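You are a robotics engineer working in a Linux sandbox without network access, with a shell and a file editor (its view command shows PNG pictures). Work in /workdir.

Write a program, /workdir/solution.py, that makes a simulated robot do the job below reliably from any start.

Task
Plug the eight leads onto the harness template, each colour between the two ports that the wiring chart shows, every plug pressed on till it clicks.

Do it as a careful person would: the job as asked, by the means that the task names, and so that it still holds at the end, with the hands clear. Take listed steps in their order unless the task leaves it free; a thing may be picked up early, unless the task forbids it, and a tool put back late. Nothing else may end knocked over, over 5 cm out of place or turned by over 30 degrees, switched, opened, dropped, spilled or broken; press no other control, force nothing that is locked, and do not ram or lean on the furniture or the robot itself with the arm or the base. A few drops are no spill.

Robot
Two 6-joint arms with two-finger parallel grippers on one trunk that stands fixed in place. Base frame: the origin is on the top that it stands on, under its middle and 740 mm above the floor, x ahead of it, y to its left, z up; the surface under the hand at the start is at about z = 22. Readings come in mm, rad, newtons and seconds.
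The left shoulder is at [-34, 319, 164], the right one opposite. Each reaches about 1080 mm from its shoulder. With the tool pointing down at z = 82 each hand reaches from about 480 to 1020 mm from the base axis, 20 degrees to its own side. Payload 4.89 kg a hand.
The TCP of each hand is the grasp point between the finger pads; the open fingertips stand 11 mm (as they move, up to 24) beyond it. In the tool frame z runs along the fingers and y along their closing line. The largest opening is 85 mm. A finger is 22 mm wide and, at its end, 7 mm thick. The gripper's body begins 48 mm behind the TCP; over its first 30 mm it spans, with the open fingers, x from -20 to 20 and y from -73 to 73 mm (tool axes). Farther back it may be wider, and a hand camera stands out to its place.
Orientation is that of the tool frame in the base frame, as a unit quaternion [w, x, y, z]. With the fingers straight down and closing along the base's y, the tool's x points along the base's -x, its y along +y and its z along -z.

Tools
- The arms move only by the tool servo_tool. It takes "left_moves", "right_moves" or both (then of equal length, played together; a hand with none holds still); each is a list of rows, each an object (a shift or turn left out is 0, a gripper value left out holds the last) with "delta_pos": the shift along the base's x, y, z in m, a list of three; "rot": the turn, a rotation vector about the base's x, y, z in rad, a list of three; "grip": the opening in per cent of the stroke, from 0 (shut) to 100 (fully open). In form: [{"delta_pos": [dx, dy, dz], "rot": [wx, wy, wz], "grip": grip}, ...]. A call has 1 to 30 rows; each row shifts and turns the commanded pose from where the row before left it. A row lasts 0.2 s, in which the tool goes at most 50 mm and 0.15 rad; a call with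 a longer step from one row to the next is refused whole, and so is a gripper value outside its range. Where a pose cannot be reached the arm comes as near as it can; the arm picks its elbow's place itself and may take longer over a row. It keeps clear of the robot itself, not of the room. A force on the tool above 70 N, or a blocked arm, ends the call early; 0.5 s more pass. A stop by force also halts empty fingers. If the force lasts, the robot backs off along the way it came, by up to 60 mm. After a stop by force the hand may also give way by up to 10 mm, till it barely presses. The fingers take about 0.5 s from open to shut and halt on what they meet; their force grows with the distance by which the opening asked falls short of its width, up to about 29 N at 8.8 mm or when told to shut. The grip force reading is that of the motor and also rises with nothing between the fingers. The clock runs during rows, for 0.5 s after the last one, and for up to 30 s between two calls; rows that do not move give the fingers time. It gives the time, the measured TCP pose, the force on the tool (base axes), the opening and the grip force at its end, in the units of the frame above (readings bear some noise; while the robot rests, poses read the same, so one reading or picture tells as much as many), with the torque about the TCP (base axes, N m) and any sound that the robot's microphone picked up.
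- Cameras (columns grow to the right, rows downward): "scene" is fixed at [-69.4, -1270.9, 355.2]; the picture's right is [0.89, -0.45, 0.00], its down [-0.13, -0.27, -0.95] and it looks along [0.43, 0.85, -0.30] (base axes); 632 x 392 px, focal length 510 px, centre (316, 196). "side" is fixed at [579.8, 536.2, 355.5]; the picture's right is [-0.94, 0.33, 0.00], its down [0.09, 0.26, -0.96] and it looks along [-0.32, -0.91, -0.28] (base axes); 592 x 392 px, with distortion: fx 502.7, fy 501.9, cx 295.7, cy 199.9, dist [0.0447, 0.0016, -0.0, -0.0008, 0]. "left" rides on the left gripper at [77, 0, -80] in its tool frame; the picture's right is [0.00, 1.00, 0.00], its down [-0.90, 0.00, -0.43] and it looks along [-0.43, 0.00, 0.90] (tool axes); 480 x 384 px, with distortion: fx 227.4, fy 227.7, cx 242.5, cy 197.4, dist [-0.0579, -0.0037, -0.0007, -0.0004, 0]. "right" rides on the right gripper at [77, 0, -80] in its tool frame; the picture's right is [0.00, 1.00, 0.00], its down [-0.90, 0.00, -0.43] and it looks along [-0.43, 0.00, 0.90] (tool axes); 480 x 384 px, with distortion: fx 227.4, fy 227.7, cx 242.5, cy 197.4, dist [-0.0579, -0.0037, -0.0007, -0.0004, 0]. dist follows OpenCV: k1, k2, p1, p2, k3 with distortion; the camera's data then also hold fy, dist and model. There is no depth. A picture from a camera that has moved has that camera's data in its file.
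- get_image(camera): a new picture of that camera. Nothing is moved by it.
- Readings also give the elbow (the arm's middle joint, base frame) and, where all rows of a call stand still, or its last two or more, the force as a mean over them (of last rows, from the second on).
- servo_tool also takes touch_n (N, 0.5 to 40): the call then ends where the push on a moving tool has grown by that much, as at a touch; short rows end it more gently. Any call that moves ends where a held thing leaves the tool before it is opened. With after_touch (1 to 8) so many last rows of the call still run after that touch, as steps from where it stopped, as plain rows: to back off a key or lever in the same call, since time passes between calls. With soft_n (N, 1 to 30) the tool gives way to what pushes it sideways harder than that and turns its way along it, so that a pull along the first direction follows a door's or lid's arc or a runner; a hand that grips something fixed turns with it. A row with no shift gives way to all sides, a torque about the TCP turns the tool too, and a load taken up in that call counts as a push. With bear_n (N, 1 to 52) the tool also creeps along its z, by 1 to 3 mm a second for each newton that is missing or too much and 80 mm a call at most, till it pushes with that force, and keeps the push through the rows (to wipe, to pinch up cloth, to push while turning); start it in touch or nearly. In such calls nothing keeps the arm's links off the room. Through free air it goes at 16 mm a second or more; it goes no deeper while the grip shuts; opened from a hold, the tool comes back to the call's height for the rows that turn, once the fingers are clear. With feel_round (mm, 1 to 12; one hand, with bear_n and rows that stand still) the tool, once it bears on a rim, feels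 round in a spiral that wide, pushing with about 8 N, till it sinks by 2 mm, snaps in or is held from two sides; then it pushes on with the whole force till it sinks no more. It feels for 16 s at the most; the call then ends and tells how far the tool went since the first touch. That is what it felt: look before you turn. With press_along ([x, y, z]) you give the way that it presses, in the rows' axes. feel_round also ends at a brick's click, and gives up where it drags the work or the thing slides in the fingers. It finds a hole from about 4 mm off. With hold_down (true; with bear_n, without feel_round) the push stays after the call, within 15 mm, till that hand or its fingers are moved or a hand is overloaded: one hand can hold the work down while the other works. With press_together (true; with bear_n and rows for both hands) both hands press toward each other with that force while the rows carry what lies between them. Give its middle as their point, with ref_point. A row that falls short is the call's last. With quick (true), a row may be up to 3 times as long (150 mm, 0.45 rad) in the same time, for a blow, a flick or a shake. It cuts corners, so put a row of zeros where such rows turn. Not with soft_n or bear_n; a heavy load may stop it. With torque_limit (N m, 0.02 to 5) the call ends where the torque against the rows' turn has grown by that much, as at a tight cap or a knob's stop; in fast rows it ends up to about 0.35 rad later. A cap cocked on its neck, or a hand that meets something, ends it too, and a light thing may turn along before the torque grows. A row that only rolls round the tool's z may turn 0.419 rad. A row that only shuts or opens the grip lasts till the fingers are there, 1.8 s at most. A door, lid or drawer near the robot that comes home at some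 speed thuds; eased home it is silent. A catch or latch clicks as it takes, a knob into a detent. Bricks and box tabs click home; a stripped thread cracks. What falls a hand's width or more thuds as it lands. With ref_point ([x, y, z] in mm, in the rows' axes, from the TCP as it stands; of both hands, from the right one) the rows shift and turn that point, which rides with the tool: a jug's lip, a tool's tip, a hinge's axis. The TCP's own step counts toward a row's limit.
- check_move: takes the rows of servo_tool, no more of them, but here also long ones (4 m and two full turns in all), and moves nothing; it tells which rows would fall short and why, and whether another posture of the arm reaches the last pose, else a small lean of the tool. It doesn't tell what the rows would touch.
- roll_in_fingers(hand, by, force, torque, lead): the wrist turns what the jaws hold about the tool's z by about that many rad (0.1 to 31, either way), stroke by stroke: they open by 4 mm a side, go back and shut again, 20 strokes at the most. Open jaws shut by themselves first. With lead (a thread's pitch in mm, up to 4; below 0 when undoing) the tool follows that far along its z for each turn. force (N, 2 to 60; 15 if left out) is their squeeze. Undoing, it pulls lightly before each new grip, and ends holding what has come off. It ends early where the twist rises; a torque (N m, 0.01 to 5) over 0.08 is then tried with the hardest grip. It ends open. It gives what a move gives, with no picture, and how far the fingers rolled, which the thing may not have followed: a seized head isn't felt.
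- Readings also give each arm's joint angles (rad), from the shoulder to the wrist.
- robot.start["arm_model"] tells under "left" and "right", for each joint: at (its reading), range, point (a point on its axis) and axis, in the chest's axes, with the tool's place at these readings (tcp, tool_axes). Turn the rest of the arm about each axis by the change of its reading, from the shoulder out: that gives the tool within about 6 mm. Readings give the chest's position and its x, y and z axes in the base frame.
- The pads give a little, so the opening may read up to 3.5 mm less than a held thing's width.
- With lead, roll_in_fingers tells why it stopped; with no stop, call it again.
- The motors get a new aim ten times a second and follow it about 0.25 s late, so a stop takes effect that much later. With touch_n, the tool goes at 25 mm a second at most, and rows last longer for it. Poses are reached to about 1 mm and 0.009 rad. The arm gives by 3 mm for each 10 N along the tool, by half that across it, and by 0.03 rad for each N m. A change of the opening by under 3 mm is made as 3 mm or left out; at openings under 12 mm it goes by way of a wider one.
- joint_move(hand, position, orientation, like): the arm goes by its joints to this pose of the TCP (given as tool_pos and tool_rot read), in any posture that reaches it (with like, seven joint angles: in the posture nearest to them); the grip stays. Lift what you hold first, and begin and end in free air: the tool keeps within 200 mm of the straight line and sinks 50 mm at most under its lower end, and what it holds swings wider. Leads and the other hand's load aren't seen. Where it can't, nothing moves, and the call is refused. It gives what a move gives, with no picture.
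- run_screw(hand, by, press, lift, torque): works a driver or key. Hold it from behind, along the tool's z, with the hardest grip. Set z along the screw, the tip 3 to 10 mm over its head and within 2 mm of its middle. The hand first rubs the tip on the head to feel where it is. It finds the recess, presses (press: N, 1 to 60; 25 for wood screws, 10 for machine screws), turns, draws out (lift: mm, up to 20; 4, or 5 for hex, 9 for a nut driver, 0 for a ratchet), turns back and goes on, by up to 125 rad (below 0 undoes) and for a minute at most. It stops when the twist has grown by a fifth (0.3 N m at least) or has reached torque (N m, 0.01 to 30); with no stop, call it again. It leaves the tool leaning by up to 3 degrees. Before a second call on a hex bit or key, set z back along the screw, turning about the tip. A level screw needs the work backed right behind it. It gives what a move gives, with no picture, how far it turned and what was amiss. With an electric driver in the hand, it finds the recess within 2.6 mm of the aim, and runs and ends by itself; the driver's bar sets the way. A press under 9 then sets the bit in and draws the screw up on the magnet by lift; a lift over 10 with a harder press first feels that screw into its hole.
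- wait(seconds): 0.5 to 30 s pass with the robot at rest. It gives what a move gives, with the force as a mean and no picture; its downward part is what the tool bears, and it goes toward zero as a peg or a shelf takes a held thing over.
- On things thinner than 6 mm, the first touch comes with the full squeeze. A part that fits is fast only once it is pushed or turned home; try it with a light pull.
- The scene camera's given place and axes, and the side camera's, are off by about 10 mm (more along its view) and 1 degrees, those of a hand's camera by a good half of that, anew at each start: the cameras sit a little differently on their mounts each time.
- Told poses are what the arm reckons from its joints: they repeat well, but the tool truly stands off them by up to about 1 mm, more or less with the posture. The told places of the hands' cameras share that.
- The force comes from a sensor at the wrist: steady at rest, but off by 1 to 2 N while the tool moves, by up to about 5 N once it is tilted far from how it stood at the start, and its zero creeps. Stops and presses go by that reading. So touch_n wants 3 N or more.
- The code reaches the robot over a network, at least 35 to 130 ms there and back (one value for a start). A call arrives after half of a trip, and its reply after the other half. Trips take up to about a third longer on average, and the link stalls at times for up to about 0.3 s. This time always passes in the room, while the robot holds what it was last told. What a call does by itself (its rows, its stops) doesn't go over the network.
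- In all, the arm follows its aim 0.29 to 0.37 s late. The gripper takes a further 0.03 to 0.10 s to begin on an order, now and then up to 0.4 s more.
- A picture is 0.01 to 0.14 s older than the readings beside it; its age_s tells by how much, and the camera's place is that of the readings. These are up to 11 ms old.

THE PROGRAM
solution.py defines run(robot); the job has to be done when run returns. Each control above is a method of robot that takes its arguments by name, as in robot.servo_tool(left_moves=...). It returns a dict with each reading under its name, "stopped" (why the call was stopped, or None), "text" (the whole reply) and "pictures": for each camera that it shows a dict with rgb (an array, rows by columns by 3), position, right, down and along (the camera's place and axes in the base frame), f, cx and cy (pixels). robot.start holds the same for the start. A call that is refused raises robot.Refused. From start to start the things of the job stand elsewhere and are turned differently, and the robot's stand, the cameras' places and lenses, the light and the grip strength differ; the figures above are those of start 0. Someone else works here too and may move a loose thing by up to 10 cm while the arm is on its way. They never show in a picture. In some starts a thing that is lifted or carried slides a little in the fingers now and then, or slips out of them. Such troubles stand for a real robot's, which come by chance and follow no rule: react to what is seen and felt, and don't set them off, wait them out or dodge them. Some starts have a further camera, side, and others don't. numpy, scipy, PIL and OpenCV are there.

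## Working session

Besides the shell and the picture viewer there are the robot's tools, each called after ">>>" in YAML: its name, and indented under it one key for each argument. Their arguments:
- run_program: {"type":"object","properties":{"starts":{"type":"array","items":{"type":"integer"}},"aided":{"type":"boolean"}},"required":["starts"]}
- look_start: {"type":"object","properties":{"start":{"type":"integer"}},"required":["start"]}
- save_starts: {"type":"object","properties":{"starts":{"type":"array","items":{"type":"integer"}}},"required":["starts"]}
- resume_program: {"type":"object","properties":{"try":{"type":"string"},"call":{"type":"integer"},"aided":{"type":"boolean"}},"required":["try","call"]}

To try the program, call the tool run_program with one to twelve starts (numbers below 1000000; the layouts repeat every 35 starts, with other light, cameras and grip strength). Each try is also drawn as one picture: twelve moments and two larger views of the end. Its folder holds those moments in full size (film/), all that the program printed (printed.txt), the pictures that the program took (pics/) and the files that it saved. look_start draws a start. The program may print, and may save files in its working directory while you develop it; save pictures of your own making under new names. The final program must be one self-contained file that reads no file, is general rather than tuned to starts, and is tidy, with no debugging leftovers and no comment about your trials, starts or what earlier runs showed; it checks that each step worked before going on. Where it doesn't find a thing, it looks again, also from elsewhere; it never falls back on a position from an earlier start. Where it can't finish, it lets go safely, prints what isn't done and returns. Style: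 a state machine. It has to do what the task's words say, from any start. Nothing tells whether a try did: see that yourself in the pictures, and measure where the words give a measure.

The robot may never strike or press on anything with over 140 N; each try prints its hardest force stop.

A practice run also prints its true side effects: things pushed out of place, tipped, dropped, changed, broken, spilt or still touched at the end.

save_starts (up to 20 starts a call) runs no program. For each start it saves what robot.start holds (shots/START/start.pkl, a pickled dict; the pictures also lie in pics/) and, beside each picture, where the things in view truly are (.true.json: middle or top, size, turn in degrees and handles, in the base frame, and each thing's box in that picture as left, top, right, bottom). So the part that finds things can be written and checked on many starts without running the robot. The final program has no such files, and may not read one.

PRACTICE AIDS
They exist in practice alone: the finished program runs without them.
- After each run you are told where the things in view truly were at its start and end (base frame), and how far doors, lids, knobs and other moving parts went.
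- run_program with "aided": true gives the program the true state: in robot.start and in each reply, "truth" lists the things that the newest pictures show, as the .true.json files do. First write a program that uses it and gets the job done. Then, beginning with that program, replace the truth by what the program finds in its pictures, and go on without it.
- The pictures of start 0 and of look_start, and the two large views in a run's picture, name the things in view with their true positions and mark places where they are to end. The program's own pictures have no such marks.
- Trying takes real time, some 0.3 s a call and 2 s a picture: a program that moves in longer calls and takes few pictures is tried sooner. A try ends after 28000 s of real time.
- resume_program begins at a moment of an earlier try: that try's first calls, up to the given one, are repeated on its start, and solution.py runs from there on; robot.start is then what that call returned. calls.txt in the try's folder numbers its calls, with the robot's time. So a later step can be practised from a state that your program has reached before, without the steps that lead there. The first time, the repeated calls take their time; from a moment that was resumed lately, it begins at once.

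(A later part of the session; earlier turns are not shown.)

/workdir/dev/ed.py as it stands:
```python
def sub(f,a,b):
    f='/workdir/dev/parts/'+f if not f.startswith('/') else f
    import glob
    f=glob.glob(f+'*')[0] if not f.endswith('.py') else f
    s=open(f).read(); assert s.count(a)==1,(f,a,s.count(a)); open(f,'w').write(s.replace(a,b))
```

```bash
cd /workdir; ls; ls dev dev/parts; wc -l dev/parts/*; cat dev/stub.py; cat dev/harness.py; cat dev/build.py; cat dev/final.py; cat dev/ch2.py
```

```text
dev
pics
runs
shots
solution.py
start0
dev:
H.npy
__pycache__
a.png
av.py
b.png
b108.png
b65.png
ba0.py
build.py
c1.py
c2.py
cal010.pkl
cal_all.py
cam.py
ch1.py
ch2.py
cm.py
cm2.py
cm3.py
cm4.py
col.py
core.py
crops.py
crops2.py
dry.py
e1.py
e2.py
e3.py
e4.py
e5.py
e6.py
e7.py
e8.py
ed.py
ex.py
f1.py
f2.py
f3.py
f4.py
f5.py
final.py
final_solution.py
fs.py
harness.py
hv.py
k1.py
k2.py
k3.py
k4.py
k5.py
kin.py
lib.py
m0.png
m1.png
m16.png
m2.png
mont.py
mv.py
parts
parts_017
parts_018
pv.py
q0.pkl
q1.py
reg.py
s3.py
sn2.py
snaps.py
st1.py
st2.py
stereo.py
stub.py
t1.py
t10.py
t11.py
t12.py
t13.py
t14.py
t15.py
t16.py
t17.py
t18.py
t19.py
t2.py
t20.py
t21.py
t22.py
t23.py
t24.out
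t24.py
t3.py
t4.py
t5.py
t6.py
t7.py
t8.py
t9.py
tile.py
tr.py
viz.py
wk.py
x1.py
x2.py
x3.py
x4.py
x5.py
x6.py
x7.py
x8.py
xp.py
xv.py
zv.py

dev/parts:
p1_base.py
p2_colour.py
p3_board.py
p4_arm.py
p5_look.py
p6_plan.py
p7_job.py
   157 dev/parts/p1_base.py
   272 dev/parts/p2_colour.py
   183 dev/parts/p3_board.py
   279 dev/parts/p4_arm.py
   275 dev/parts/p5_look.py
   403 dev/parts/p6_plan.py
   528 dev/parts/p7_job.py
  2097 total
import os; os.environ['OMP_NUM_THREADS']=os.environ['OPENBLAS_NUM_THREADS']='1'
import sys; sys.path.insert(0,'/workdir/dev')
import core, harness
run=harness.guarded(core.run)
import pickle,time,sys,traceback,numpy as np
np.set_printoptions(suppress=True,precision=1,linewidth=220)
def desc(f):
    hd=lambda v:np.degrees(np.arctan2(v[1],v[0]))
    return 'none' if f is None else '%s t%.0f top%.0f stub%.0f/%.0f m%.2f %s'%(f.middle,f.tilt,hd(f.axis),hd(f.stub),np.degrees(np.arcsin(f.stub[2])),f.match,getattr(f,'results',[])[:3])
LIMIT=5400
class Proxy:
    def __init__(s,robot):
        s._r=robot; s.t0=time.time(); s.start=robot.start; s.Refused=robot.Refused; s.n=0; s.log=[]; s.truth=robot.start.get('truth'); s.clock=0; s.f=open('trace.txt','w'); s.last=robot.start
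    def __getattr__(s,name):
        def call(**k):
            if time.time()-s.t0>LIMIT or s.n>1800: raise RuntimeError('watchdog')
            s.n+=1; r=getattr(s._r,name)(**k); s.clock=r.get('clock',s.clock)
            if name=='get_image':
                s.truth=r.get('truth'); d=r['pictures'][k['camera']]; d['call']=s.n; d['cam']=k['camera']
                s.log.append(('pic',s.n,{a:b for a,b in d.items() if a!='rgb'},s.truth,{a:b for a,b in s.last.items() if a.startswith('right')}))
                print(s.n,'pic',file=s.f,flush=True)
            elif 'right_tool_pos' in r:
                s.last=r
                extra=[l[:300] for l in r['text'].split('\n') if not l.startswith(('left','right','chest','clock','stopped'))]
                print(s.n,r['clock'],len(k.get('right_moves',[])),{a:b for a,b in k.items() if 'moves' not in a} or '',r['right_tool_pos'],'F',r.get('right_mean force',r['right_contact_force']),'M',r['right_moment'],'op',r['right_opening'],r['right_grasp_force'],(r['stopped'] or '').replace('the force on the tool changed by as much as was asked','TOUCH').split('; the commanded')[0],extra or '',file=s.f,flush=True)
            return r
        return call
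    def note(s,*a,show=False):
        t=' '.join(str(round(float(x),2)) if isinstance(x,(float,np.floating)) else str(x) for x in a)
        print('#',t,file=s.f,flush=True)
        if show: print(t,flush=True)
        if a[0]=='!!' or a[:2]==('==','CHOOSE'): s.save()
    def trouble(s,*a): s.note('!!',*a,str(sys.exc_info()[1])[:150])
    def keep(s,tag,obj): s.log.append((tag,s.n,obj))
    def pics(s,n=1): return [e[1] for e in s.log if e[0]=='pic'][-n:]
    def exam(s,c,p,f):
        if f is not None: f.patches=None; f.results=[(round(r[0]),round(r[1].tilt)) for r in sorted(f.results,key=lambda r:r[0])]
        s.keep('exam',(c,p,s.pics(3),f)); s.note('exam',c,p,desc(f))
    def plan(s,j):
        g,p=j.grasp,j.plan; s.keep('plan',(j.lead.colour,p.plug,g,p))
        s.note('plan',j.lead.colour,'grasp',g.pose,'op',g.opening,'beta',g.pitch,'stub',g.stub,'cost',g.cost,*(('port',p.port,'yaw',p.yaw,'astray',(p.yaw+g.stub-j.lead.stub_wish(p.port)+180)%360-180,'cost',p.cost,'spot',p.spot) if p.port else ('aside',p.pose,p.cost)))
    def snap(s,tag,j):
        j.hand.look(); s.keep('snap',(tag,j.lead and j.lead.colour,s.n,j.grasp,j.plan)); s.note('snap',tag,s.n)
    def plugs(s,c): return [t for t in s.truth or [] if t['name']==c+' plug']
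    def save(s): pickle.dump(s.log,open('log.pkl','wb'))
def guarded(fn):
    def run(robot):
        R=Proxy(robot); t0=time.time(); c0=time.process_time()
        try: fn(R)
        except Exception: 
            t=traceback.format_exc(); print(t[-700:]); print(t,file=R.f,flush=True)
        R.note('real',round(time.time()-t0),'cpu',round(time.process_time()-c0),'sim',R.clock); R.save()
    return run
def loadlog(run):
    import cv2
    L=pickle.load(open(run+'/log.pkl','rb'))
    import glob,os
    files=sorted((f for f in glob.glob(run+'/pics/*_right.png') if int(os.path.basename(f).split('_')[0])>0),key=lambda f:int(os.path.basename(f).split('_')[0]))
    ents=[e for e in L if e[0]=='pic' and e[2]['cam']=='right']
    files=files[len(files)-len(ents):] if len(files)>len(ents) else files
    idx={e[1]:(e,f) for e,f in zip(ents,files)}
    class Pics(dict):
        order=[e[1] for e in ents]
        def __missing__(s,n):
            e,f=idx[n]; d=dict(e[2]); d['rgb']=cv2.imread(f)[:,:,::-1].copy(); d['truth']=e[3]; d['state']=e[4]; d['file']=f; s[n]=d; return d
    return L,Pics()
def park(R):
    d=(np.array([400,400,380])-R.start['left_tool_pos'])/1000; n=int(np.linalg.norm(d)/.048)+1
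    return R.servo_tool(left_moves=[{'delta_pos':list(d/n)}]*n)
import glob,sys
def source(): return ''.join(open(f).read() for f in sorted(glob.glob('/workdir/dev/parts/p*.py')))
if __name__=='__main__':
    open('/workdir/dev/core.py','w').write(source())
import build
text=''.join(l for l in build.source().splitlines(True) if not l.rstrip().endswith('#D'))
open('/workdir/dev/final_solution.py','w').write(text)
from ed import sub
import glob
def between(part,a,b,new):
    f=glob.glob(f'/workdir/dev/parts/{part}*')[0]; s=open(f).read(); i=s.index(a); j=s.index(b,i) if b else len(s)
    open(f,'w').write(s[:i]+new+s[j:])
```

```bash
cd /workdir/dev/parts; cat p1_base* p2_colour* p3_board*
```

```text
"""Plugs the eight leads onto the harness template as the wiring chart shows.

Lengths are in mm, angles in degrees unless a name says otherwise, places in the base frame.
The right hand does the work and its camera the looking; the left hand keeps out of the way.
A pose is [x, y, z, yaw, pitch] of the point midway between the shut fingertips.
"""
import contextlib
import itertools
from dataclasses import dataclass, field
from enum import Enum, auto

import cv2
import numpy as np
from scipy.ndimage import gaussian_filter1d, map_coordinates
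from scipy.optimize import brentq, least_squares, linear_sum_assignment
from scipy.spatial.transform import Rotation

# ---------------------------------------------------------------- the things

# Template, in its own frame: origin in the middle of its top, x toward the pickups.
PORTS = {
    "battery": (-96, -156), "jack": (-96, -72), "tone": (-96, 6),
    "volume out": (-96, 72), "volume t": (-96, 114), "volume in": (-96, 156),
    "preamp 9v": (-20, -156), "preamp out": (-20, -114), "preamp in": (-20, -72),
    "switch out": (-20, 30), "switch b": (-20, 72), "switch m": (-20, 114), "switch n": (-20, 156),
    "bridge": (58, -122), "middle": (58, 0), "neck": (58, 122),
}
OUTLINE = (-131, 132, -186, 186)
PANELS = [(-124, -52, 50, 178), (-46, 26, 8, 178), (-46, 26, -178, -50)]
PARTS = [(-80, -52, -167, -109), (-80, -53, -86, -57), (-78, -54, -6, 18), (-78, -54, 66, 90),
         (7, 21, 40, 102), (7, 20, -172, -127),
         (87, 113, -164, -80), (87, 113, -42, 42), (87, 113, 80, 164)]
LEVER = (10, 18, 66, 76)
BOARD_TOP, PARTS_TOP, LEVER_TOP = 22.0, 41.0, 52.0
DISC_RADIUS, DISC_TOP, PIN_TOP = 9.0, 26.0, 34.1

# Plug: heights count from its mouth; the cord leaves it sideways through a stub.
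RADIUS, HEIGHT, COLLAR_RADIUS, COLLAR_HEIGHT = 8.0, 20.0, 7.0, 4.0
BODY_MIDDLE = (HEIGHT + COLLAR_HEIGHT) / 2
STUB_HEIGHT, STUB_RADIUS, STUB_REACH, CORD_RADIUS = 13.0, 2.3, 14.0, 1.3

# Lead: how much longer it is than its ports are apart, how far out its hanging end swings from the held one,
# how far that end is dragged to stand it up, and how far it is eased back once it has been pulled straight.
SLACK, OVERHANG, DRAG, EASE = 108.0, 37.0, 30.0, 12.0

# Gripper.
TIP, STROKE, FINGER_HALF_WIDTH, FINGER_THICKNESS = 24.3, 85.0, 11.0, 7.0
UP = np.array([0.0, 0.0, 1.0])

RELEASE = 26.0                             # the opening that lets go of a plug
HOVER = 36.0                               # the height of a plug's mouth over its port before it goes on
STRETCH_HEIGHT = 42.0                      # and over the bench while its cord is pulled straight
PUSH, HARDEST_PUSH = 32.0, 48.0            # N: on a plug in the fingers, and on its top
PATIENCE, ALL_PATIENCE = 12, 50            # the setbacks after which a lead is left, and the whole job
PARKED = np.array([400.0, 400.0, 380.0])   # where the left hand waits


# ---------------------------------------------------------------- geometry

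def unit(v):
    return v / (np.linalg.norm(v, axis=-1, keepdims=True) + 1e-9)


def wrap(angle):
    return (angle + 180.0) % 360.0 - 180.0


def heading(v):
    return np.degrees(np.arctan2(v[..., 1], v[..., 0]))


def level(angle):
    """The horizontal unit vector with that heading."""
    a = np.radians(angle)
    return np.stack([np.cos(a), np.sin(a), np.zeros_like(a)], -1)


def spin(angle):
    return Rotation.from_euler("z", angle, degrees=True).as_matrix()


def tool_axes(pose):
    """Columns x, y, z of the tool. With pitch above 0 the wrist leans toward the yaw's heading."""
    pose = np.asarray(pose, float)
    ahead, pitch = level(pose[..., 3]), np.radians(pose[..., 4:5])
    return np.stack([-ahead * np.cos(pitch) + UP * np.sin(pitch), np.cross(UP, ahead),
                     -ahead * np.sin(pitch) - UP * np.cos(pitch)], -1)


def shifted(pose, by):
    return np.r_[pose[:3] + by, pose[3:]]


def segment_distance(points, a, b):
    along = b - a
    share = np.clip(((points - a) * along).sum(-1) / ((along * along).sum(-1) + 1e-9), 0, 1)
    return np.linalg.norm(points - a - share[..., None] * along, axis=-1)


def ramp(value, low, high):
    return np.clip((value - low) / (high - low), 0, 1)


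def disc(radius):
    r = int(np.ceil(radius))
    return (np.hypot(*np.mgrid[-r:r + 1, -r:r + 1]) <= radius + 0.01).astype(np.uint8)


class View:
    """A picture of the hand camera; mount is the camera's shift and turn from its told place."""

    def __init__(self, picture, mount=None):
        self.picture, self.rgb = picture, picture["rgb"]
        u, _, vt = np.linalg.svd(np.array([picture[k] for k in ("right", "down", "along")], float).T)
        mount = np.zeros(6) if mount is None else mount
        self.eye = np.array(picture["position"], float) + u @ vt @ mount[:3]
        self.axes = u @ vt @ Rotation.from_rotvec(mount[3:]).as_matrix()
        self.focal = np.array([picture["f"], picture.get("fy", picture["f"])])
        self.centre = np.array([picture["cx"], picture["cy"]])
        self.lens = np.array(picture.get("dist", np.zeros(5)), float)

    def _bend(self, p):
        k1, k2, p1, p2, k3 = self.lens
        x, y = p[..., 0], p[..., 1]
        r2 = np.minimum(x * x + y * y, 3.0)
        gain = 1 + r2 * (k1 + r2 * (k2 + r2 * k3))
        return np.stack([x * gain + 2 * p1 * x * y + p2 * (r2 + 2 * x * x),
                         y * gain + 2 * p2 * x * y + p1 * (r2 + 2 * y * y)], -1)

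    def project(self, points):
        c = (np.asarray(points, float) - self.eye) @ self.axes
        return self._bend(c[..., :2] / np.maximum(c[..., 2:], 1e-3)) * self.focal + self.centre

    def ray(self, pixels):
        bent = (np.asarray(pixels, float) - self.centre) / self.focal
        p = bent
        for _ in range(10):
            p = p + bent - self._bend(p)
        return unit(np.concatenate([p, np.ones_like(p[..., :1])], -1) @ self.axes.T)

    def at_height(self, pixels, z):
        ray = self.ray(pixels)
        return self.eye + ray * (z - self.eye[2]) / ray[..., 2:]

    def sample(self, points, image=None):
        """The picture's values at a grid of points."""
        pixels = np.clip(self.project(points), -9, 999).astype(np.float32)
        image = self.rgb if image is None else image
        return cv2.remap(image, pixels[..., 0], pixels[..., 1], cv2.INTER_LINEAR)

    def shows(self, points):
        """Whether points fall in the part of the picture that the open fingers leave free."""
        column, row = np.moveaxis(self.project(points), -1, 0)
        height, width = self.rgb.shape[:2]
        free = (row < 212) | ((row < 340) & (abs(column - self.centre[0]) < 55))
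        return free & (row > 2) & (row < height - 3) & (column > 2) & (column < width - 3)


# ---------------------------------------------------------------- colours

WOOD = np.array([150.0, 120.0, 92.0], np.float32)
# Where each lead's colour lies from the bench's own in the plane of chroma().
HUES = {"red": (120, -110), "orange": (115, -20), "yellow": (115, 72), "green": (-118, 145),
        "blue": (-190, -32), "purple": (-80, -72)}
PLUG_HUES = {"red": 317, "orange": 350, "yellow": 35, "green": 131, "blue": 189, "purple": 210}
GREY = (-52, 0)
COLOURS = list(HUES) + ["white", "black"]
# By what share a cord of each colour changes the bench's red, green and blue.
CORD_TINTS = np.array([(1, -37, -32), (10, -14, -33), (25, 33, -22), (-34, -12, -20), (-38, -25, 27), (-19, -30, 20),
                       (25, 42, 70), (-40, -42, -40)], np.float32) / 100


def chroma(rgb):
    """Hue and saturation of a white-balanced image as a vector from the colour of wood."""
    rgb = rgb + WOOD * 0.05
    share = rgb / rgb.sum(-1, keepdims=True) - WOOD / WOOD.sum()
    return np.stack([(share[..., 0] - share[..., 2]) * 350, share[..., 1] * 600], -1)


def toward(tint, hue):
    """How far a tint goes toward a hue and how far it strays, as shares of that hue."""
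    hue = np.array(hue, np.float32) / np.dot(hue, hue)
    return tint @ hue, abs(tint[..., 0] * hue[1] - tint[..., 1] * hue[0])


def likeness(rgb, ground, colour, close=False):
    """0 to 1 for each pixel: how much it looks like a lead of that colour on that ground."""
    tint = chroma(rgb)
    if colour in HUES:
        along, astray = toward(tint, HUES[colour])
        along = along * ramp(astray - 0.15 * along, 0.25, 0.1)
        if not close:
            return ramp(along, 0.15, 0.6)
        brightness = np.clip(rgb.sum(-1) / ground.sum(-1), 0.75, 1.5)
        full = np.clip(np.percentile(along, 97), 0.6, 1.3)
        return ramp(np.minimum(along / full, 1 - (1 - along / full) * brightness), 0.2, 0.75)
    plain = ramp(np.linalg.norm(tint - np.array(GREY) * 0.6, axis=-1), 85, 55)
    if colour == "white":
        paler = (rgb[..., 2] / ground[..., 2] - 1) * ramp(toward(tint, GREY)[0], 0.0, 0.4) * plain
        full = np.clip(np.percentile(paler, 97), 0.4, 1.6) if close else 0.7
        return ramp(paler / full, 0.15, 0.8)
    darker = rgb[..., 0] / ground[..., 0]
    grey = ramp(toward(tint, GREY)[0], 0.3, 0.8) * ramp(darker, 1.0, 0.8)
    return np.maximum(ramp(darker, 0.72, 0.38), grey) * plain


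def could_be(tone, colour):
    """Whether a white-balanced tone may be that of a plug of that colour."""
    tint = chroma(tone)
    if colour not in HUES:
        return np.linalg.norm(tint) < 78 and tint[0] < -15
    return colour == min(PLUG_HUES, key=lambda other: abs(wrap(PLUG_HUES[other] - heading(tint))))


def cord_share(change, colour, others):
    """How much of a cord of that colour each pixel holds, where it may be mixed with one of the others."""
    own, shares, misfits = CORD_TINTS[COLOURS.index(colour)], [], []
    for other in others:
        pair = np.array([own, CORD_TINTS[COLOURS.index(other)]])
        second = np.maximum(change @ np.linalg.pinv(pair)[:, 1:], 0)
        first = np.maximum((change - second * pair[1]) @ own / (own @ own), 0)
        shares.append(first)
        misfits.append(np.linalg.norm(change - first[..., None] * own - second * pair[1], axis=-1) + 0.03 * first)
    return np.take_along_axis(np.array(shares), np.argmin(misfits, 0)[None], 0)[0]


def ground_of(rgb, span):
    """The image with everything narrower than about half the span (pixels) taken out."""
    step = max(int(span / 15), 1)
    small = np.clip(rgb[::step, ::step] * 0.7, 1, 255).astype(np.uint8)
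    smooth = cv2.medianBlur(small, 15).astype(np.float32) / 0.7
    return cv2.resize(smooth, rgb.shape[1::-1], interpolation=cv2.INTER_LINEAR)


# ---------------------------------------------------------------- plugs in pictures

@dataclass
class Plug:
    """A plug's place: the middle of its body, and its axes (stub, sideways, mouth to top)."""
    middle: np.ndarray
    axes: np.ndarray
    match: float = 1.0

    @property
    def stub(self):
        return self.axes[:, 0]

    @property
    def axis(self):
        return self.axes[:, 2]

    @property
    def tilt(self):
        return np.degrees(np.arccos(np.clip(self.axis[2], -1, 1)))

    def at(self, height):
        return self.middle + self.axis * (height - BODY_MIDDLE)


def plug_axes(stub, axis):
    side = unit(np.cross(axis, stub))
    return np.stack([np.cross(side, axis), side, axis], -1)


class Patch:
    """A view redrawn as if aimed straight at one point, for comparing it with a plug's outline."""
    STEP, HALF = 0.8, 26

    def __init__(self, view, balance, point, colour):
        self.eye, self.range = view.eye, np.linalg.norm(point - view.eye)
        self.along = unit(point - view.eye)
        right = unit(np.cross(view.axes[:, 1], self.along))
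        self.across = np.stack([right, np.cross(self.along, right)], -1)
        wide = np.moveaxis(np.mgrid[-45:46, -45:46][::-1], 0, -1) * self.STEP
        points = point + wide @ self.across.T
        rgb = view.sample(points, view.rgb.astype(np.float32)) * balance
        rgb = cv2.GaussianBlur(rgb, (0, 0), 0.6)
        ground = ground_of(rgb, 75)
        inner = (slice(45 - self.HALF, 46 + self.HALF),) * 2
        self.rgb, self.points, self.grid = rgb[inner], points[inner], wide[inner].astype(np.float32)
        body = likeness(rgb, ground, colour, close=True)[inner].astype(np.float32)
        self.body = cv2.morphologyEx(body, cv2.MORPH_CLOSE, disc(1.5))
        along, astray = toward(chroma(self.rgb), GREY)
        along -= np.clip(toward(chroma(ground[inner]), GREY)[0], 0, 0.5)
        shiny = ramp(self.rgb[..., 2] / ground[inner][..., 2], 1.0, 1.5)
        self.metal = np.maximum(ramp(along, 0.15, 0.6) * (colour != "black"), shiny)
        self.metal = (self.metal * ramp(astray, 0.6, 0.3) * (1 - self.body)).astype(np.float32)
        self.valid = view.shows(self.points)
        self.near = self.valid & (np.linalg.norm(self.grid, axis=-1) < 20.5)
        self.colour = colour

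    def blob_ray(self, with_metal):
        """The ray through the plug-sized blob nearest to the patch's middle, or None."""
        solid = cv2.GaussianBlur((self.body + with_metal * self.metal) * self.valid, (0, 0), 1.0) > 0.45
        solid = cv2.morphologyEx(solid.astype(np.uint8), cv2.MORPH_CLOSE, disc(2))
        count, _, stats, centres = cv2.connectedComponentsWithStats(
            cv2.morphologyEx(solid, cv2.MORPH_OPEN, disc(5)))
        centres = [(centres[i] - self.HALF) * self.STEP for i in range(1, count)
                   if stats[i, cv2.CC_STAT_AREA] * self.STEP ** 2 < 620]
        if not centres:
            return None
        return unit(self.along * self.range + self.across @ min(centres, key=np.linalg.norm))

    def _flat(self, points):
        scale = self.range / ((points - self.eye) @ self.along)[:, None]
        return ((points - self.eye) @ self.across * scale).astype(np.float32), scale.astype(np.float32)

    def _cylinder(self, grid, start, end, radius):
        """Distance of the grid's points from the outlines of cylinders."""
        (a, scale_a), (b, scale_b) = self._flat(start), self._flat(end)
        length = np.linalg.norm(b - a, axis=1, keepdims=True) + 1e-6
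        way = (b - a + 1e-6) / np.linalg.norm(b - a + 1e-6, axis=1, keepdims=True)
        normal = way[:, ::-1] * np.float32([-1, 1])
        s = way @ grid.T - (way * a).sum(1, keepdims=True)
        t = abs(normal @ grid.T - (normal * a).sum(1, keepdims=True))
        width = radius * (scale_a + (scale_b - scale_a) * np.clip(s / length, 0, 1))
        distance = np.maximum(t - width, np.maximum(-s, s - length))
        for centre, offset, r in ((start, s, radius * scale_a), (end, s - length, radius * scale_b)):
            facing = abs((unit(end - start) * unit(centre - self.eye)).sum(1, keepdims=True))
            minor = r * np.maximum(facing, 0.08).astype(np.float32)
            p, q = offset / minor, t / r
            g = np.sqrt(p * p + q * q) + 1e-6
            rim = (g - 1) * g / (np.sqrt((p / minor) ** 2 + (q / r) ** 2) + 1e-7)
            distance = np.minimum(distance, np.maximum(rim, t - r))
        return distance

    def outline(self, middles, axes, swell, keep):
< truncated lines 328-336 >
...REACH, STUB_RADIUS),
                          cover(root, root + stub * (STUB_REACH + 4), CORD_RADIUS))
        coloured = lit = np.maximum(body, neck)
        if self.colour == "white":
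            ridge, upright = 4 * unit(UP - axis * axis[:, 2:]), ramp(axis[:, 2:], 0.5, 0.8)
            lit = (upright * cover(top - axis * 0.2, top, RADIUS)
                   + ramp(abs(axis[:, 2:]), 0.8, 0.5) * cover(shoulder + axis + ridge, top - axis + ridge, 4.5))
            lit = np.maximum(lit, 0.6 * neck * (1 - body))
        mouth_first = ((axis * unit(middles - self.eye)).sum(1) > 0)[:, None]
        in_front = np.where(mouth_first, 1 - collar, 1)
        return coloured * in_front, np.where(mouth_first, collar, collar * (1 - coloured)), lit * in_front

    def misfit(self, middles, axes, swell, sparse=False):
        keep = self.near & (np.indices(self.near.shape) % 2 == 0).all(0) if sparse else self.near
        coloured, collar, lit = self.outline(middles, axes, swell, keep)
        body, metal = self.body[keep], self.metal[keep]
        shaded = (coloured - lit) * (0.15 + 0.6 * body)
        if self.colour not in HUES:
            lit = lit + shaded + collar * (0.15 + 0.5 * body)
        return np.concatenate([lit - body, 0.6 * (0.6 * collar - metal) * (1 - (shaded > 0) * coloured)], 1)


def lowest_point(middles, axes):
    rise = axes[..., 2, 2]
    lean = np.sqrt(np.maximum(1 - rise * rise, 0) + 1e-4)
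    body = -abs(rise) * (HEIGHT - BODY_MIDDLE) - lean * RADIUS
    stub = axes[..., 2, 0] * STUB_REACH + rise * (STUB_HEIGHT - BODY_MIDDLE) - CORD_RADIUS
    return middles[..., 2] + np.min([body, stub, -rise * BODY_MIDDLE - lean * COLLAR_RADIUS], 0)


def descend(residuals, start, steps, rounds=14):
    """Damped least squares for a function that takes many guesses at once; gives (cost, guess)."""
    x, damping = np.array(start, float), 0.05
    cost = np.inf
    for _ in range(rounds):
        r = residuals(np.vstack([x, x + np.diag(steps)])).astype(float)
        slope = r[1:] - r[0]
        normal = slope @ slope.T
        tries = [x - steps * np.linalg.solve(normal + (d * np.diag(normal).mean() + 1e-9) * np.eye(len(x)),
                                             slope @ r[0]) * gain
                 for d, gain in ((damping * 0.1, 2.0), (damping * 0.1, 1.0), (damping, 1.0), (damping * 20, 1.0))]
        costs = (residuals(np.array(tries)).astype(float) ** 2).sum(1)
        cost = r[0] @ r[0]
        if costs.min() > cost - 0.02:
            break
        x, cost = tries[costs.argmin()], costs.min()
    return cost, x


def fit_plug(views, balance, guess, colour, with_metal):
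    """The plug on the bench that best explains the views near a guessed place, or None."""
    for _ in range(2):
        patches = [Patch(v, balance, guess, colour) for v in views]
        rays = [(p.eye, p.blob_ray(with_metal)) for p in patches]
        rays = [(eye, np.eye(3) - np.outer(r, r)) for eye, r in rays if r is not None]
        if len(rays) < 2:
            return None
        guess = np.linalg.solve(sum(m for _, m in rays) + 0.003 * np.eye(3),
                                sum(m @ eye for eye, m in rays) + 0.003 * guess)
    patches = [Patch(v, balance, guess, colour) for v in views]
    tones = np.vstack([p.rgb[p.valid & (p.body > 0.5) & (np.linalg.norm(p.grid, axis=-1) < 10)] for p in patches])
    if not len(tones) or colour != "black" and not could_be(np.median(tones, 0), colour):
        return None
    turns = level(np.arange(0, 360, 15.0))
    families = [[plug_axes(t, UP) for t in turns], [plug_axes(t, -UP) for t in turns],
                [plug_axes(np.cross(UP, t) * np.cos(r) + UP * np.sin(r), t)
                 for t in turns for r in np.radians([-15, 40, 90, 140, 195])]]
    results = []
    for family, keep in zip(families, (1, 1, 4)):
        family = np.array(family)
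        middles, swell = np.tile(guess, (len(family), 1)), np.zeros(len(family))
        costs = sum((p.misfit(middles, family, swell, True) ** 2).sum(1) for p in patches)
        seeds = []
        for axes in family[np.argsort(costs)]:
            if len(seeds) < keep and all(np.trace(axes.T @ s) < 2.0 for s in seeds):
                seeds.append(axes)
        if keep > 1:
            seeds.append(seeds[0] * [1, -1, -1])
        for seed in seeds:
            def residuals(x, seed=seed):
                axes = Rotation.from_rotvec(x[:, 3:6]).as_matrix() @ seed
                rest = lowest_point(x[:, :3], axes)
                askew = axes[:, 2:, 2] * axes[:, :2, 2]
                priors = np.column_stack([x[:, 6] * 2, 3 * np.minimum(rest, 0) + 7 * np.tanh(np.maximum(rest, 0) / 4),
                                          7 * askew / np.hypot(0.1, np.linalg.norm(askew, axis=1, keepdims=True))])
                return np.hstack([p.misfit(x[:, :3], axes, x[:, 6]) for p in patches] + [priors])
            cost, x = descend(residuals, np.r_[guess, np.zeros(4)], np.r_[[0.2] * 3, [0.025] * 3, 0.1])
            results.append((cost, Plug(x[:3], Rotation.from_rotvec(x[3:6]).as_matrix() @ seed)))
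    cost, plug = min(results, key=lambda r: r[0])
    blank = sum((p.body ** 2 + (0.6 * p.metal) ** 2)[p.near].sum() for p in patches)
    plug.match = 1 - cost / (blank + 1e-6)
    plug.results, plug.patches = results, patches  #D
    return plug


# ---------------------------------------------------------------- the template in pictures

def on_board(board, points):
    """Points of the template's frame in the base frame; board is [x, y, z, yaw]."""
    return np.asarray(points, float) @ spin(board[3]).T + board[:3]


def box_grid(box, step):
    """Level points all over a box (x from, x to, y from, y to), rows along x."""
    x, y = np.meshgrid(np.arange(box[0], box[1], step), np.arange(box[2], box[3], step), indexing="ij")
    return np.stack([x, y, np.zeros_like(x)], -1).astype(float)


def in_box(points, box):
    x, y = points[..., 0], points[..., 1]
    return (x >= box[0]) & (x <= box[1]) & (y >= box[2]) & (y <= box[3])


def spot_board(view):
    """The template's rough place from its pattern of green panels, or None."""
    step = 4.0
    grid = box_grid((0, 760, -900, 150), step) + UP * BOARD_TOP
    rgb = view.sample(grid).astype(np.float32)
    green = np.where(rgb[..., 1] > rgb[..., 0] * 1.25, 1.0, -0.5) * view.shows(grid)
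    around, best = box_grid((-220, 221, -220, 221), step), (0.0, None)
    for yaw in np.arange(-45, 46, 2.0):
        local = around @ spin(yaw)
        pattern = np.any([in_box(local, p) for p in PANELS], 0) * 1.5 - in_box(local, OUTLINE) * 0.5
        score = cv2.filter2D(green, -1, pattern, borderType=cv2.BORDER_CONSTANT) / (pattern > 0).sum()
        if score.max() > best[0]:
            best = score.max(), np.r_[grid[np.unravel_index(score.argmax(), score.shape)], yaw]
    return best[1] if best[0] > 0.6 else None


def board_edges():
    """Points on the edges of the panels and port discs, their outward normals, and which are discs."""
    rows = []
    for x0, x1, y0, y1 in PANELS:
        for s in np.linspace(0.08, 0.92, 14):
            x, y = x0 + (x1 - x0) * s, y0 + (y1 - y0) * s
            rows += [(x, y0, 0, 0, -1, 0), (x, y1, 0, 0, 1, 0), (x0, y, 0, -1, 0, 0), (x1, y, 0, 1, 0, 0)]
    for port in PORTS.values():
        for out in level(np.arange(0, 360, 18.0)):
            rows.append(np.r_[port + out[:2] * DISC_RADIUS, DISC_TOP - BOARD_TOP, out])
    rows = np.array(rows, float)
    return rows[:, :3], rows[:, 3:], rows[:, 2] > 0


EDGE_POINTS, EDGE_NORMALS, EDGE_ON_DISC = board_edges()


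def find_edges(view, board, reach, usable):
    """Where the picture has the template's edges, searched that many mm to both sides."""
    points, normals = on_board(board, EDGE_POINTS), EDGE_NORMALS @ spin(board[3]).T
    pixels = view.project(points)
    across = unit(view.project(points + 0.5 * np.cross(normals, UP)) - pixels)[:, ::-1] * [1, -1]
    scale = 2 * ((view.project(points + 0.5 * normals) - pixels) * across).sum(1)
    across *= np.sign(scale)[:, None]
    offsets = np.linspace(-1, 1, 41) * (np.maximum(reach * abs(scale), 2) + 2)[:, None]
    line = np.moveaxis(pixels[:, None] + offsets[..., None] * across[:, None], -1, 0)[::-1]
    red, blue = (map_coordinates(view.rgb[..., c].astype(float), line, order=1) for c in (0, 2))
    spacing = offsets[:, 1] - offsets[:, 0]
    slope = gaussian_filter1d(np.where(EDGE_ON_DISC[:, None], -blue, red), 2, axis=1, order=1) / spacing[:, None]
    each, peak = np.arange(len(points)), slope[:, 4:-4].argmax(1) + 4
    before, here, after = (slope[each, peak + k] for k in (-1, 0, 1))
    found = offsets[each, peak] + spacing * 0.5 * (before - after) / np.minimum(before - 2 * here + after, -1e-6)
    facing = ((points - view.eye) * normals).sum(1)
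    good = (here > 6) & (peak > 4) & (peak < 36) & view.shows(points) & usable
    good &= ((points - view.eye) @ view.axes[:, 2] > 30)
    good &= ~EDGE_ON_DISC | ((facing > -10) & (facing < 0.45 * (view.eye[2] - DISC_TOP)))
    return good, (pixels + found[:, None] * across)[good], across[good]


def fit_board(pictures, unpack, start, prior, reaches, usable=True):
    """Fits numbers that unpack to (board, mount) to the template's edges; gives them and the share that fit."""
    x = np.array(start, float)
    for reach in reaches:
        board, mount = unpack(x)
        edges = [find_edges(View(p, mount), board, reach, usable) for p in pictures]

        def residuals(x):
            board, mount = unpack(x)
            points = on_board(board, EDGE_POINTS)
            return np.concatenate([((View(p, mount).project(points[good]) - pixels) * across).sum(1)
                                   for p, (good, pixels, across) in zip(pictures, edges)] + [prior(x)])
        result = least_squares(residuals, x, loss="soft_l1" if reach > 4 else "cauchy", f_scale=0.4,
                               x_scale="jac", max_nfev=25)
        x = result.x
    in_view = sum((View(p, mount).shows(on_board(board, EDGE_POINTS)) & usable).sum() for p in pictures)
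    return x, (abs(result.fun) < 0.5).sum() / max(in_view, 50)


def newly_coloured(now, before, colour):
    """0 to 1 for each pixel: how much it looks like a lead of that colour that the empty template lacked."""
    tint, changed = chroma(now), ramp(np.linalg.norm(np.log((now + 12) / (before + 12)), axis=-1), 0.15, 0.35)
    if colour == "green":
        was_green = likeness(before, before, colour)
        return changed * likeness(now, now, colour) * np.maximum(1 - was_green, now[..., 1] > 1.12 * before[..., 1])
    if colour in HUES:
        return changed * likeness(now, now, colour)
    grey = ramp(np.linalg.norm(tint - np.array(GREY), axis=-1), 50, 30)
    return changed * grey * (ramp(now[..., 1], 90, 130) if colour == "white" else ramp(now[..., 1], 125, 95))


def find_stray(views, references, balance, board, colour, seated):
    """(likelihood, place) of a plug of that colour on the template, leaving out those seated at the given places."""
    box = np.array(OUTLINE) + [-10, 10, -10, 10]
    best = 0.0, None
    for height in np.arange(8, 30, 4.0):
        grid = on_board(board, box_grid(box, 1.5) + UP * height)
        votes, shown = [], []
        for view, reference in zip(views, references):
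            now, before = (cv2.GaussianBlur(v.sample(grid) * balance, (0, 0), 0.7) for v in (view, reference))
            vote = newly_coloured(now, before, colour).astype(np.float32)
            vote = cv2.morphologyEx(cv2.morphologyEx(vote, cv2.MORPH_CLOSE, disc(1)), cv2.MORPH_OPEN, disc(2))
            free = view.shows(grid)
            for foot in seated:
                ends = view.at_height(view.project(foot + np.outer((0, HEIGHT), UP)), grid[0, 0, 2])
                free &= segment_distance(grid, *ends) > RADIUS + 1
            votes.append(cv2.GaussianBlur(vote * free, (0, 0), 2.5))
            shown.append(cv2.GaussianBlur(free.astype(np.float32), (0, 0), 2.5))
        score = np.sum(votes, 0) / (np.sum(shown, 0) + 0.4)
        if score.max() > best[0]:
            best = score.max(), grid[np.unravel_index(score.argmax(), score.shape)]
    return best


# ---------------------------------------------------------------- the chart in pictures

# The chart leans on a stand and draws the ports as the template has them. Its place is [x, y, yaw] of its foot.
CHART_SLOPE, CHART_MIDDLE, CHART_STRETCH = 60.0, 142.5, 1.04
CHART_HALF_WIDTH, CHART_LENGTH, CHART_DEPTH = 204.0, 308.0, 190.0


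def chart_axes(yaw):
    """Up the chart's face, across it, and out of it."""
    ahead, slope = level(np.asarray(yaw, float)), np.radians(CHART_SLOPE)
    return (ahead * np.cos(slope) + UP * np.sin(slope), np.cross(UP, ahead),
            UP * np.cos(slope) - ahead * np.sin(slope))


def chart_dots(charts):
    up, across, _ = (a[:, None] for a in chart_axes(charts[:, 2]))
    ports = np.array(list(PORTS.values()), float)
    return (charts * [1, 1, 0])[:, None] + (ports[:, :1] + CHART_MIDDLE) * up + ports[:, 1:] * CHART_STRETCH * across


def read_chart(views, balance, near):
    """The chart's place and the two ports of each colour, or None if they cannot be read for sure."""
    images = [cv2.GaussianBlur(v.rgb * balance, (0, 0), 1.0) for v in views]
    marks = []
    for rgb in images:
        ink = np.max([likeness(rgb, rgb, c) for c in HUES], 0).astype(np.float32)
        marks.append(cv2.GaussianBlur(cv2.morphologyEx(ink, cv2.MORPH_OPEN, disc(3.5)), (0, 0), 2.5))
    chart = np.array(near, float)
    for step, count in ((np.array([5, 5, 2.0]), 16), (np.array([1, 1, 0.4]), 6)):
        charts = chart + np.mgrid[(slice(-count, count + 1),) * 3].reshape(3, -1).T * step
        dots = chart_dots(charts).reshape(-1, len(PORTS) * (2 * count + 1), 3)
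        score = sum(v.sample(dots, mark) * v.shows(dots) for v, mark in zip(views, marks))
        chart = charts[score.reshape(len(charts), -1).sum(1).argmax()]
    dots = chart_dots(chart[None])
    seen = np.array([v.shows(dots)[0] for v in views])
    if not seen.any(0).all():
        return None
    tones = np.array([v.sample(dots, rgb)[0] for v, rgb in zip(views, images)])
    tones = (tones * seen[..., None]).sum(0) / seen.sum(0)[:, None]
    paper = np.tile(np.percentile(tones.max(1), 75) * WOOD / WOOD[0], (len(tones), 1))
    fits = np.array([likeness(tones, paper, c) for c in COLOURS for _ in range(2)])
    slots, ports = linear_sum_assignment(-fits)
    if fits[slots, ports].min() < 0.3:
        return None
    names = np.array(list(PORTS))[ports].reshape(-1, 2)
    return chart, {colour: tuple(map(str, pair)) for colour, pair in zip(COLOURS, names)}


def chart_solid(chart):
    """The chart with its stand as (outward normal, offset) of bounding planes."""
    up, across, out = chart_axes(chart[2])
    foot, ahead = chart * [1, 1, 0], level(chart[2])
    return [(out, out @ foot), (across, across @ foot + CHART_HALF_WIDTH), (-across, CHART_HALF_WIDTH - across @ foot),
            (UP, up[2] * CHART_LENGTH), (-ahead, -ahead @ foot)]
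```

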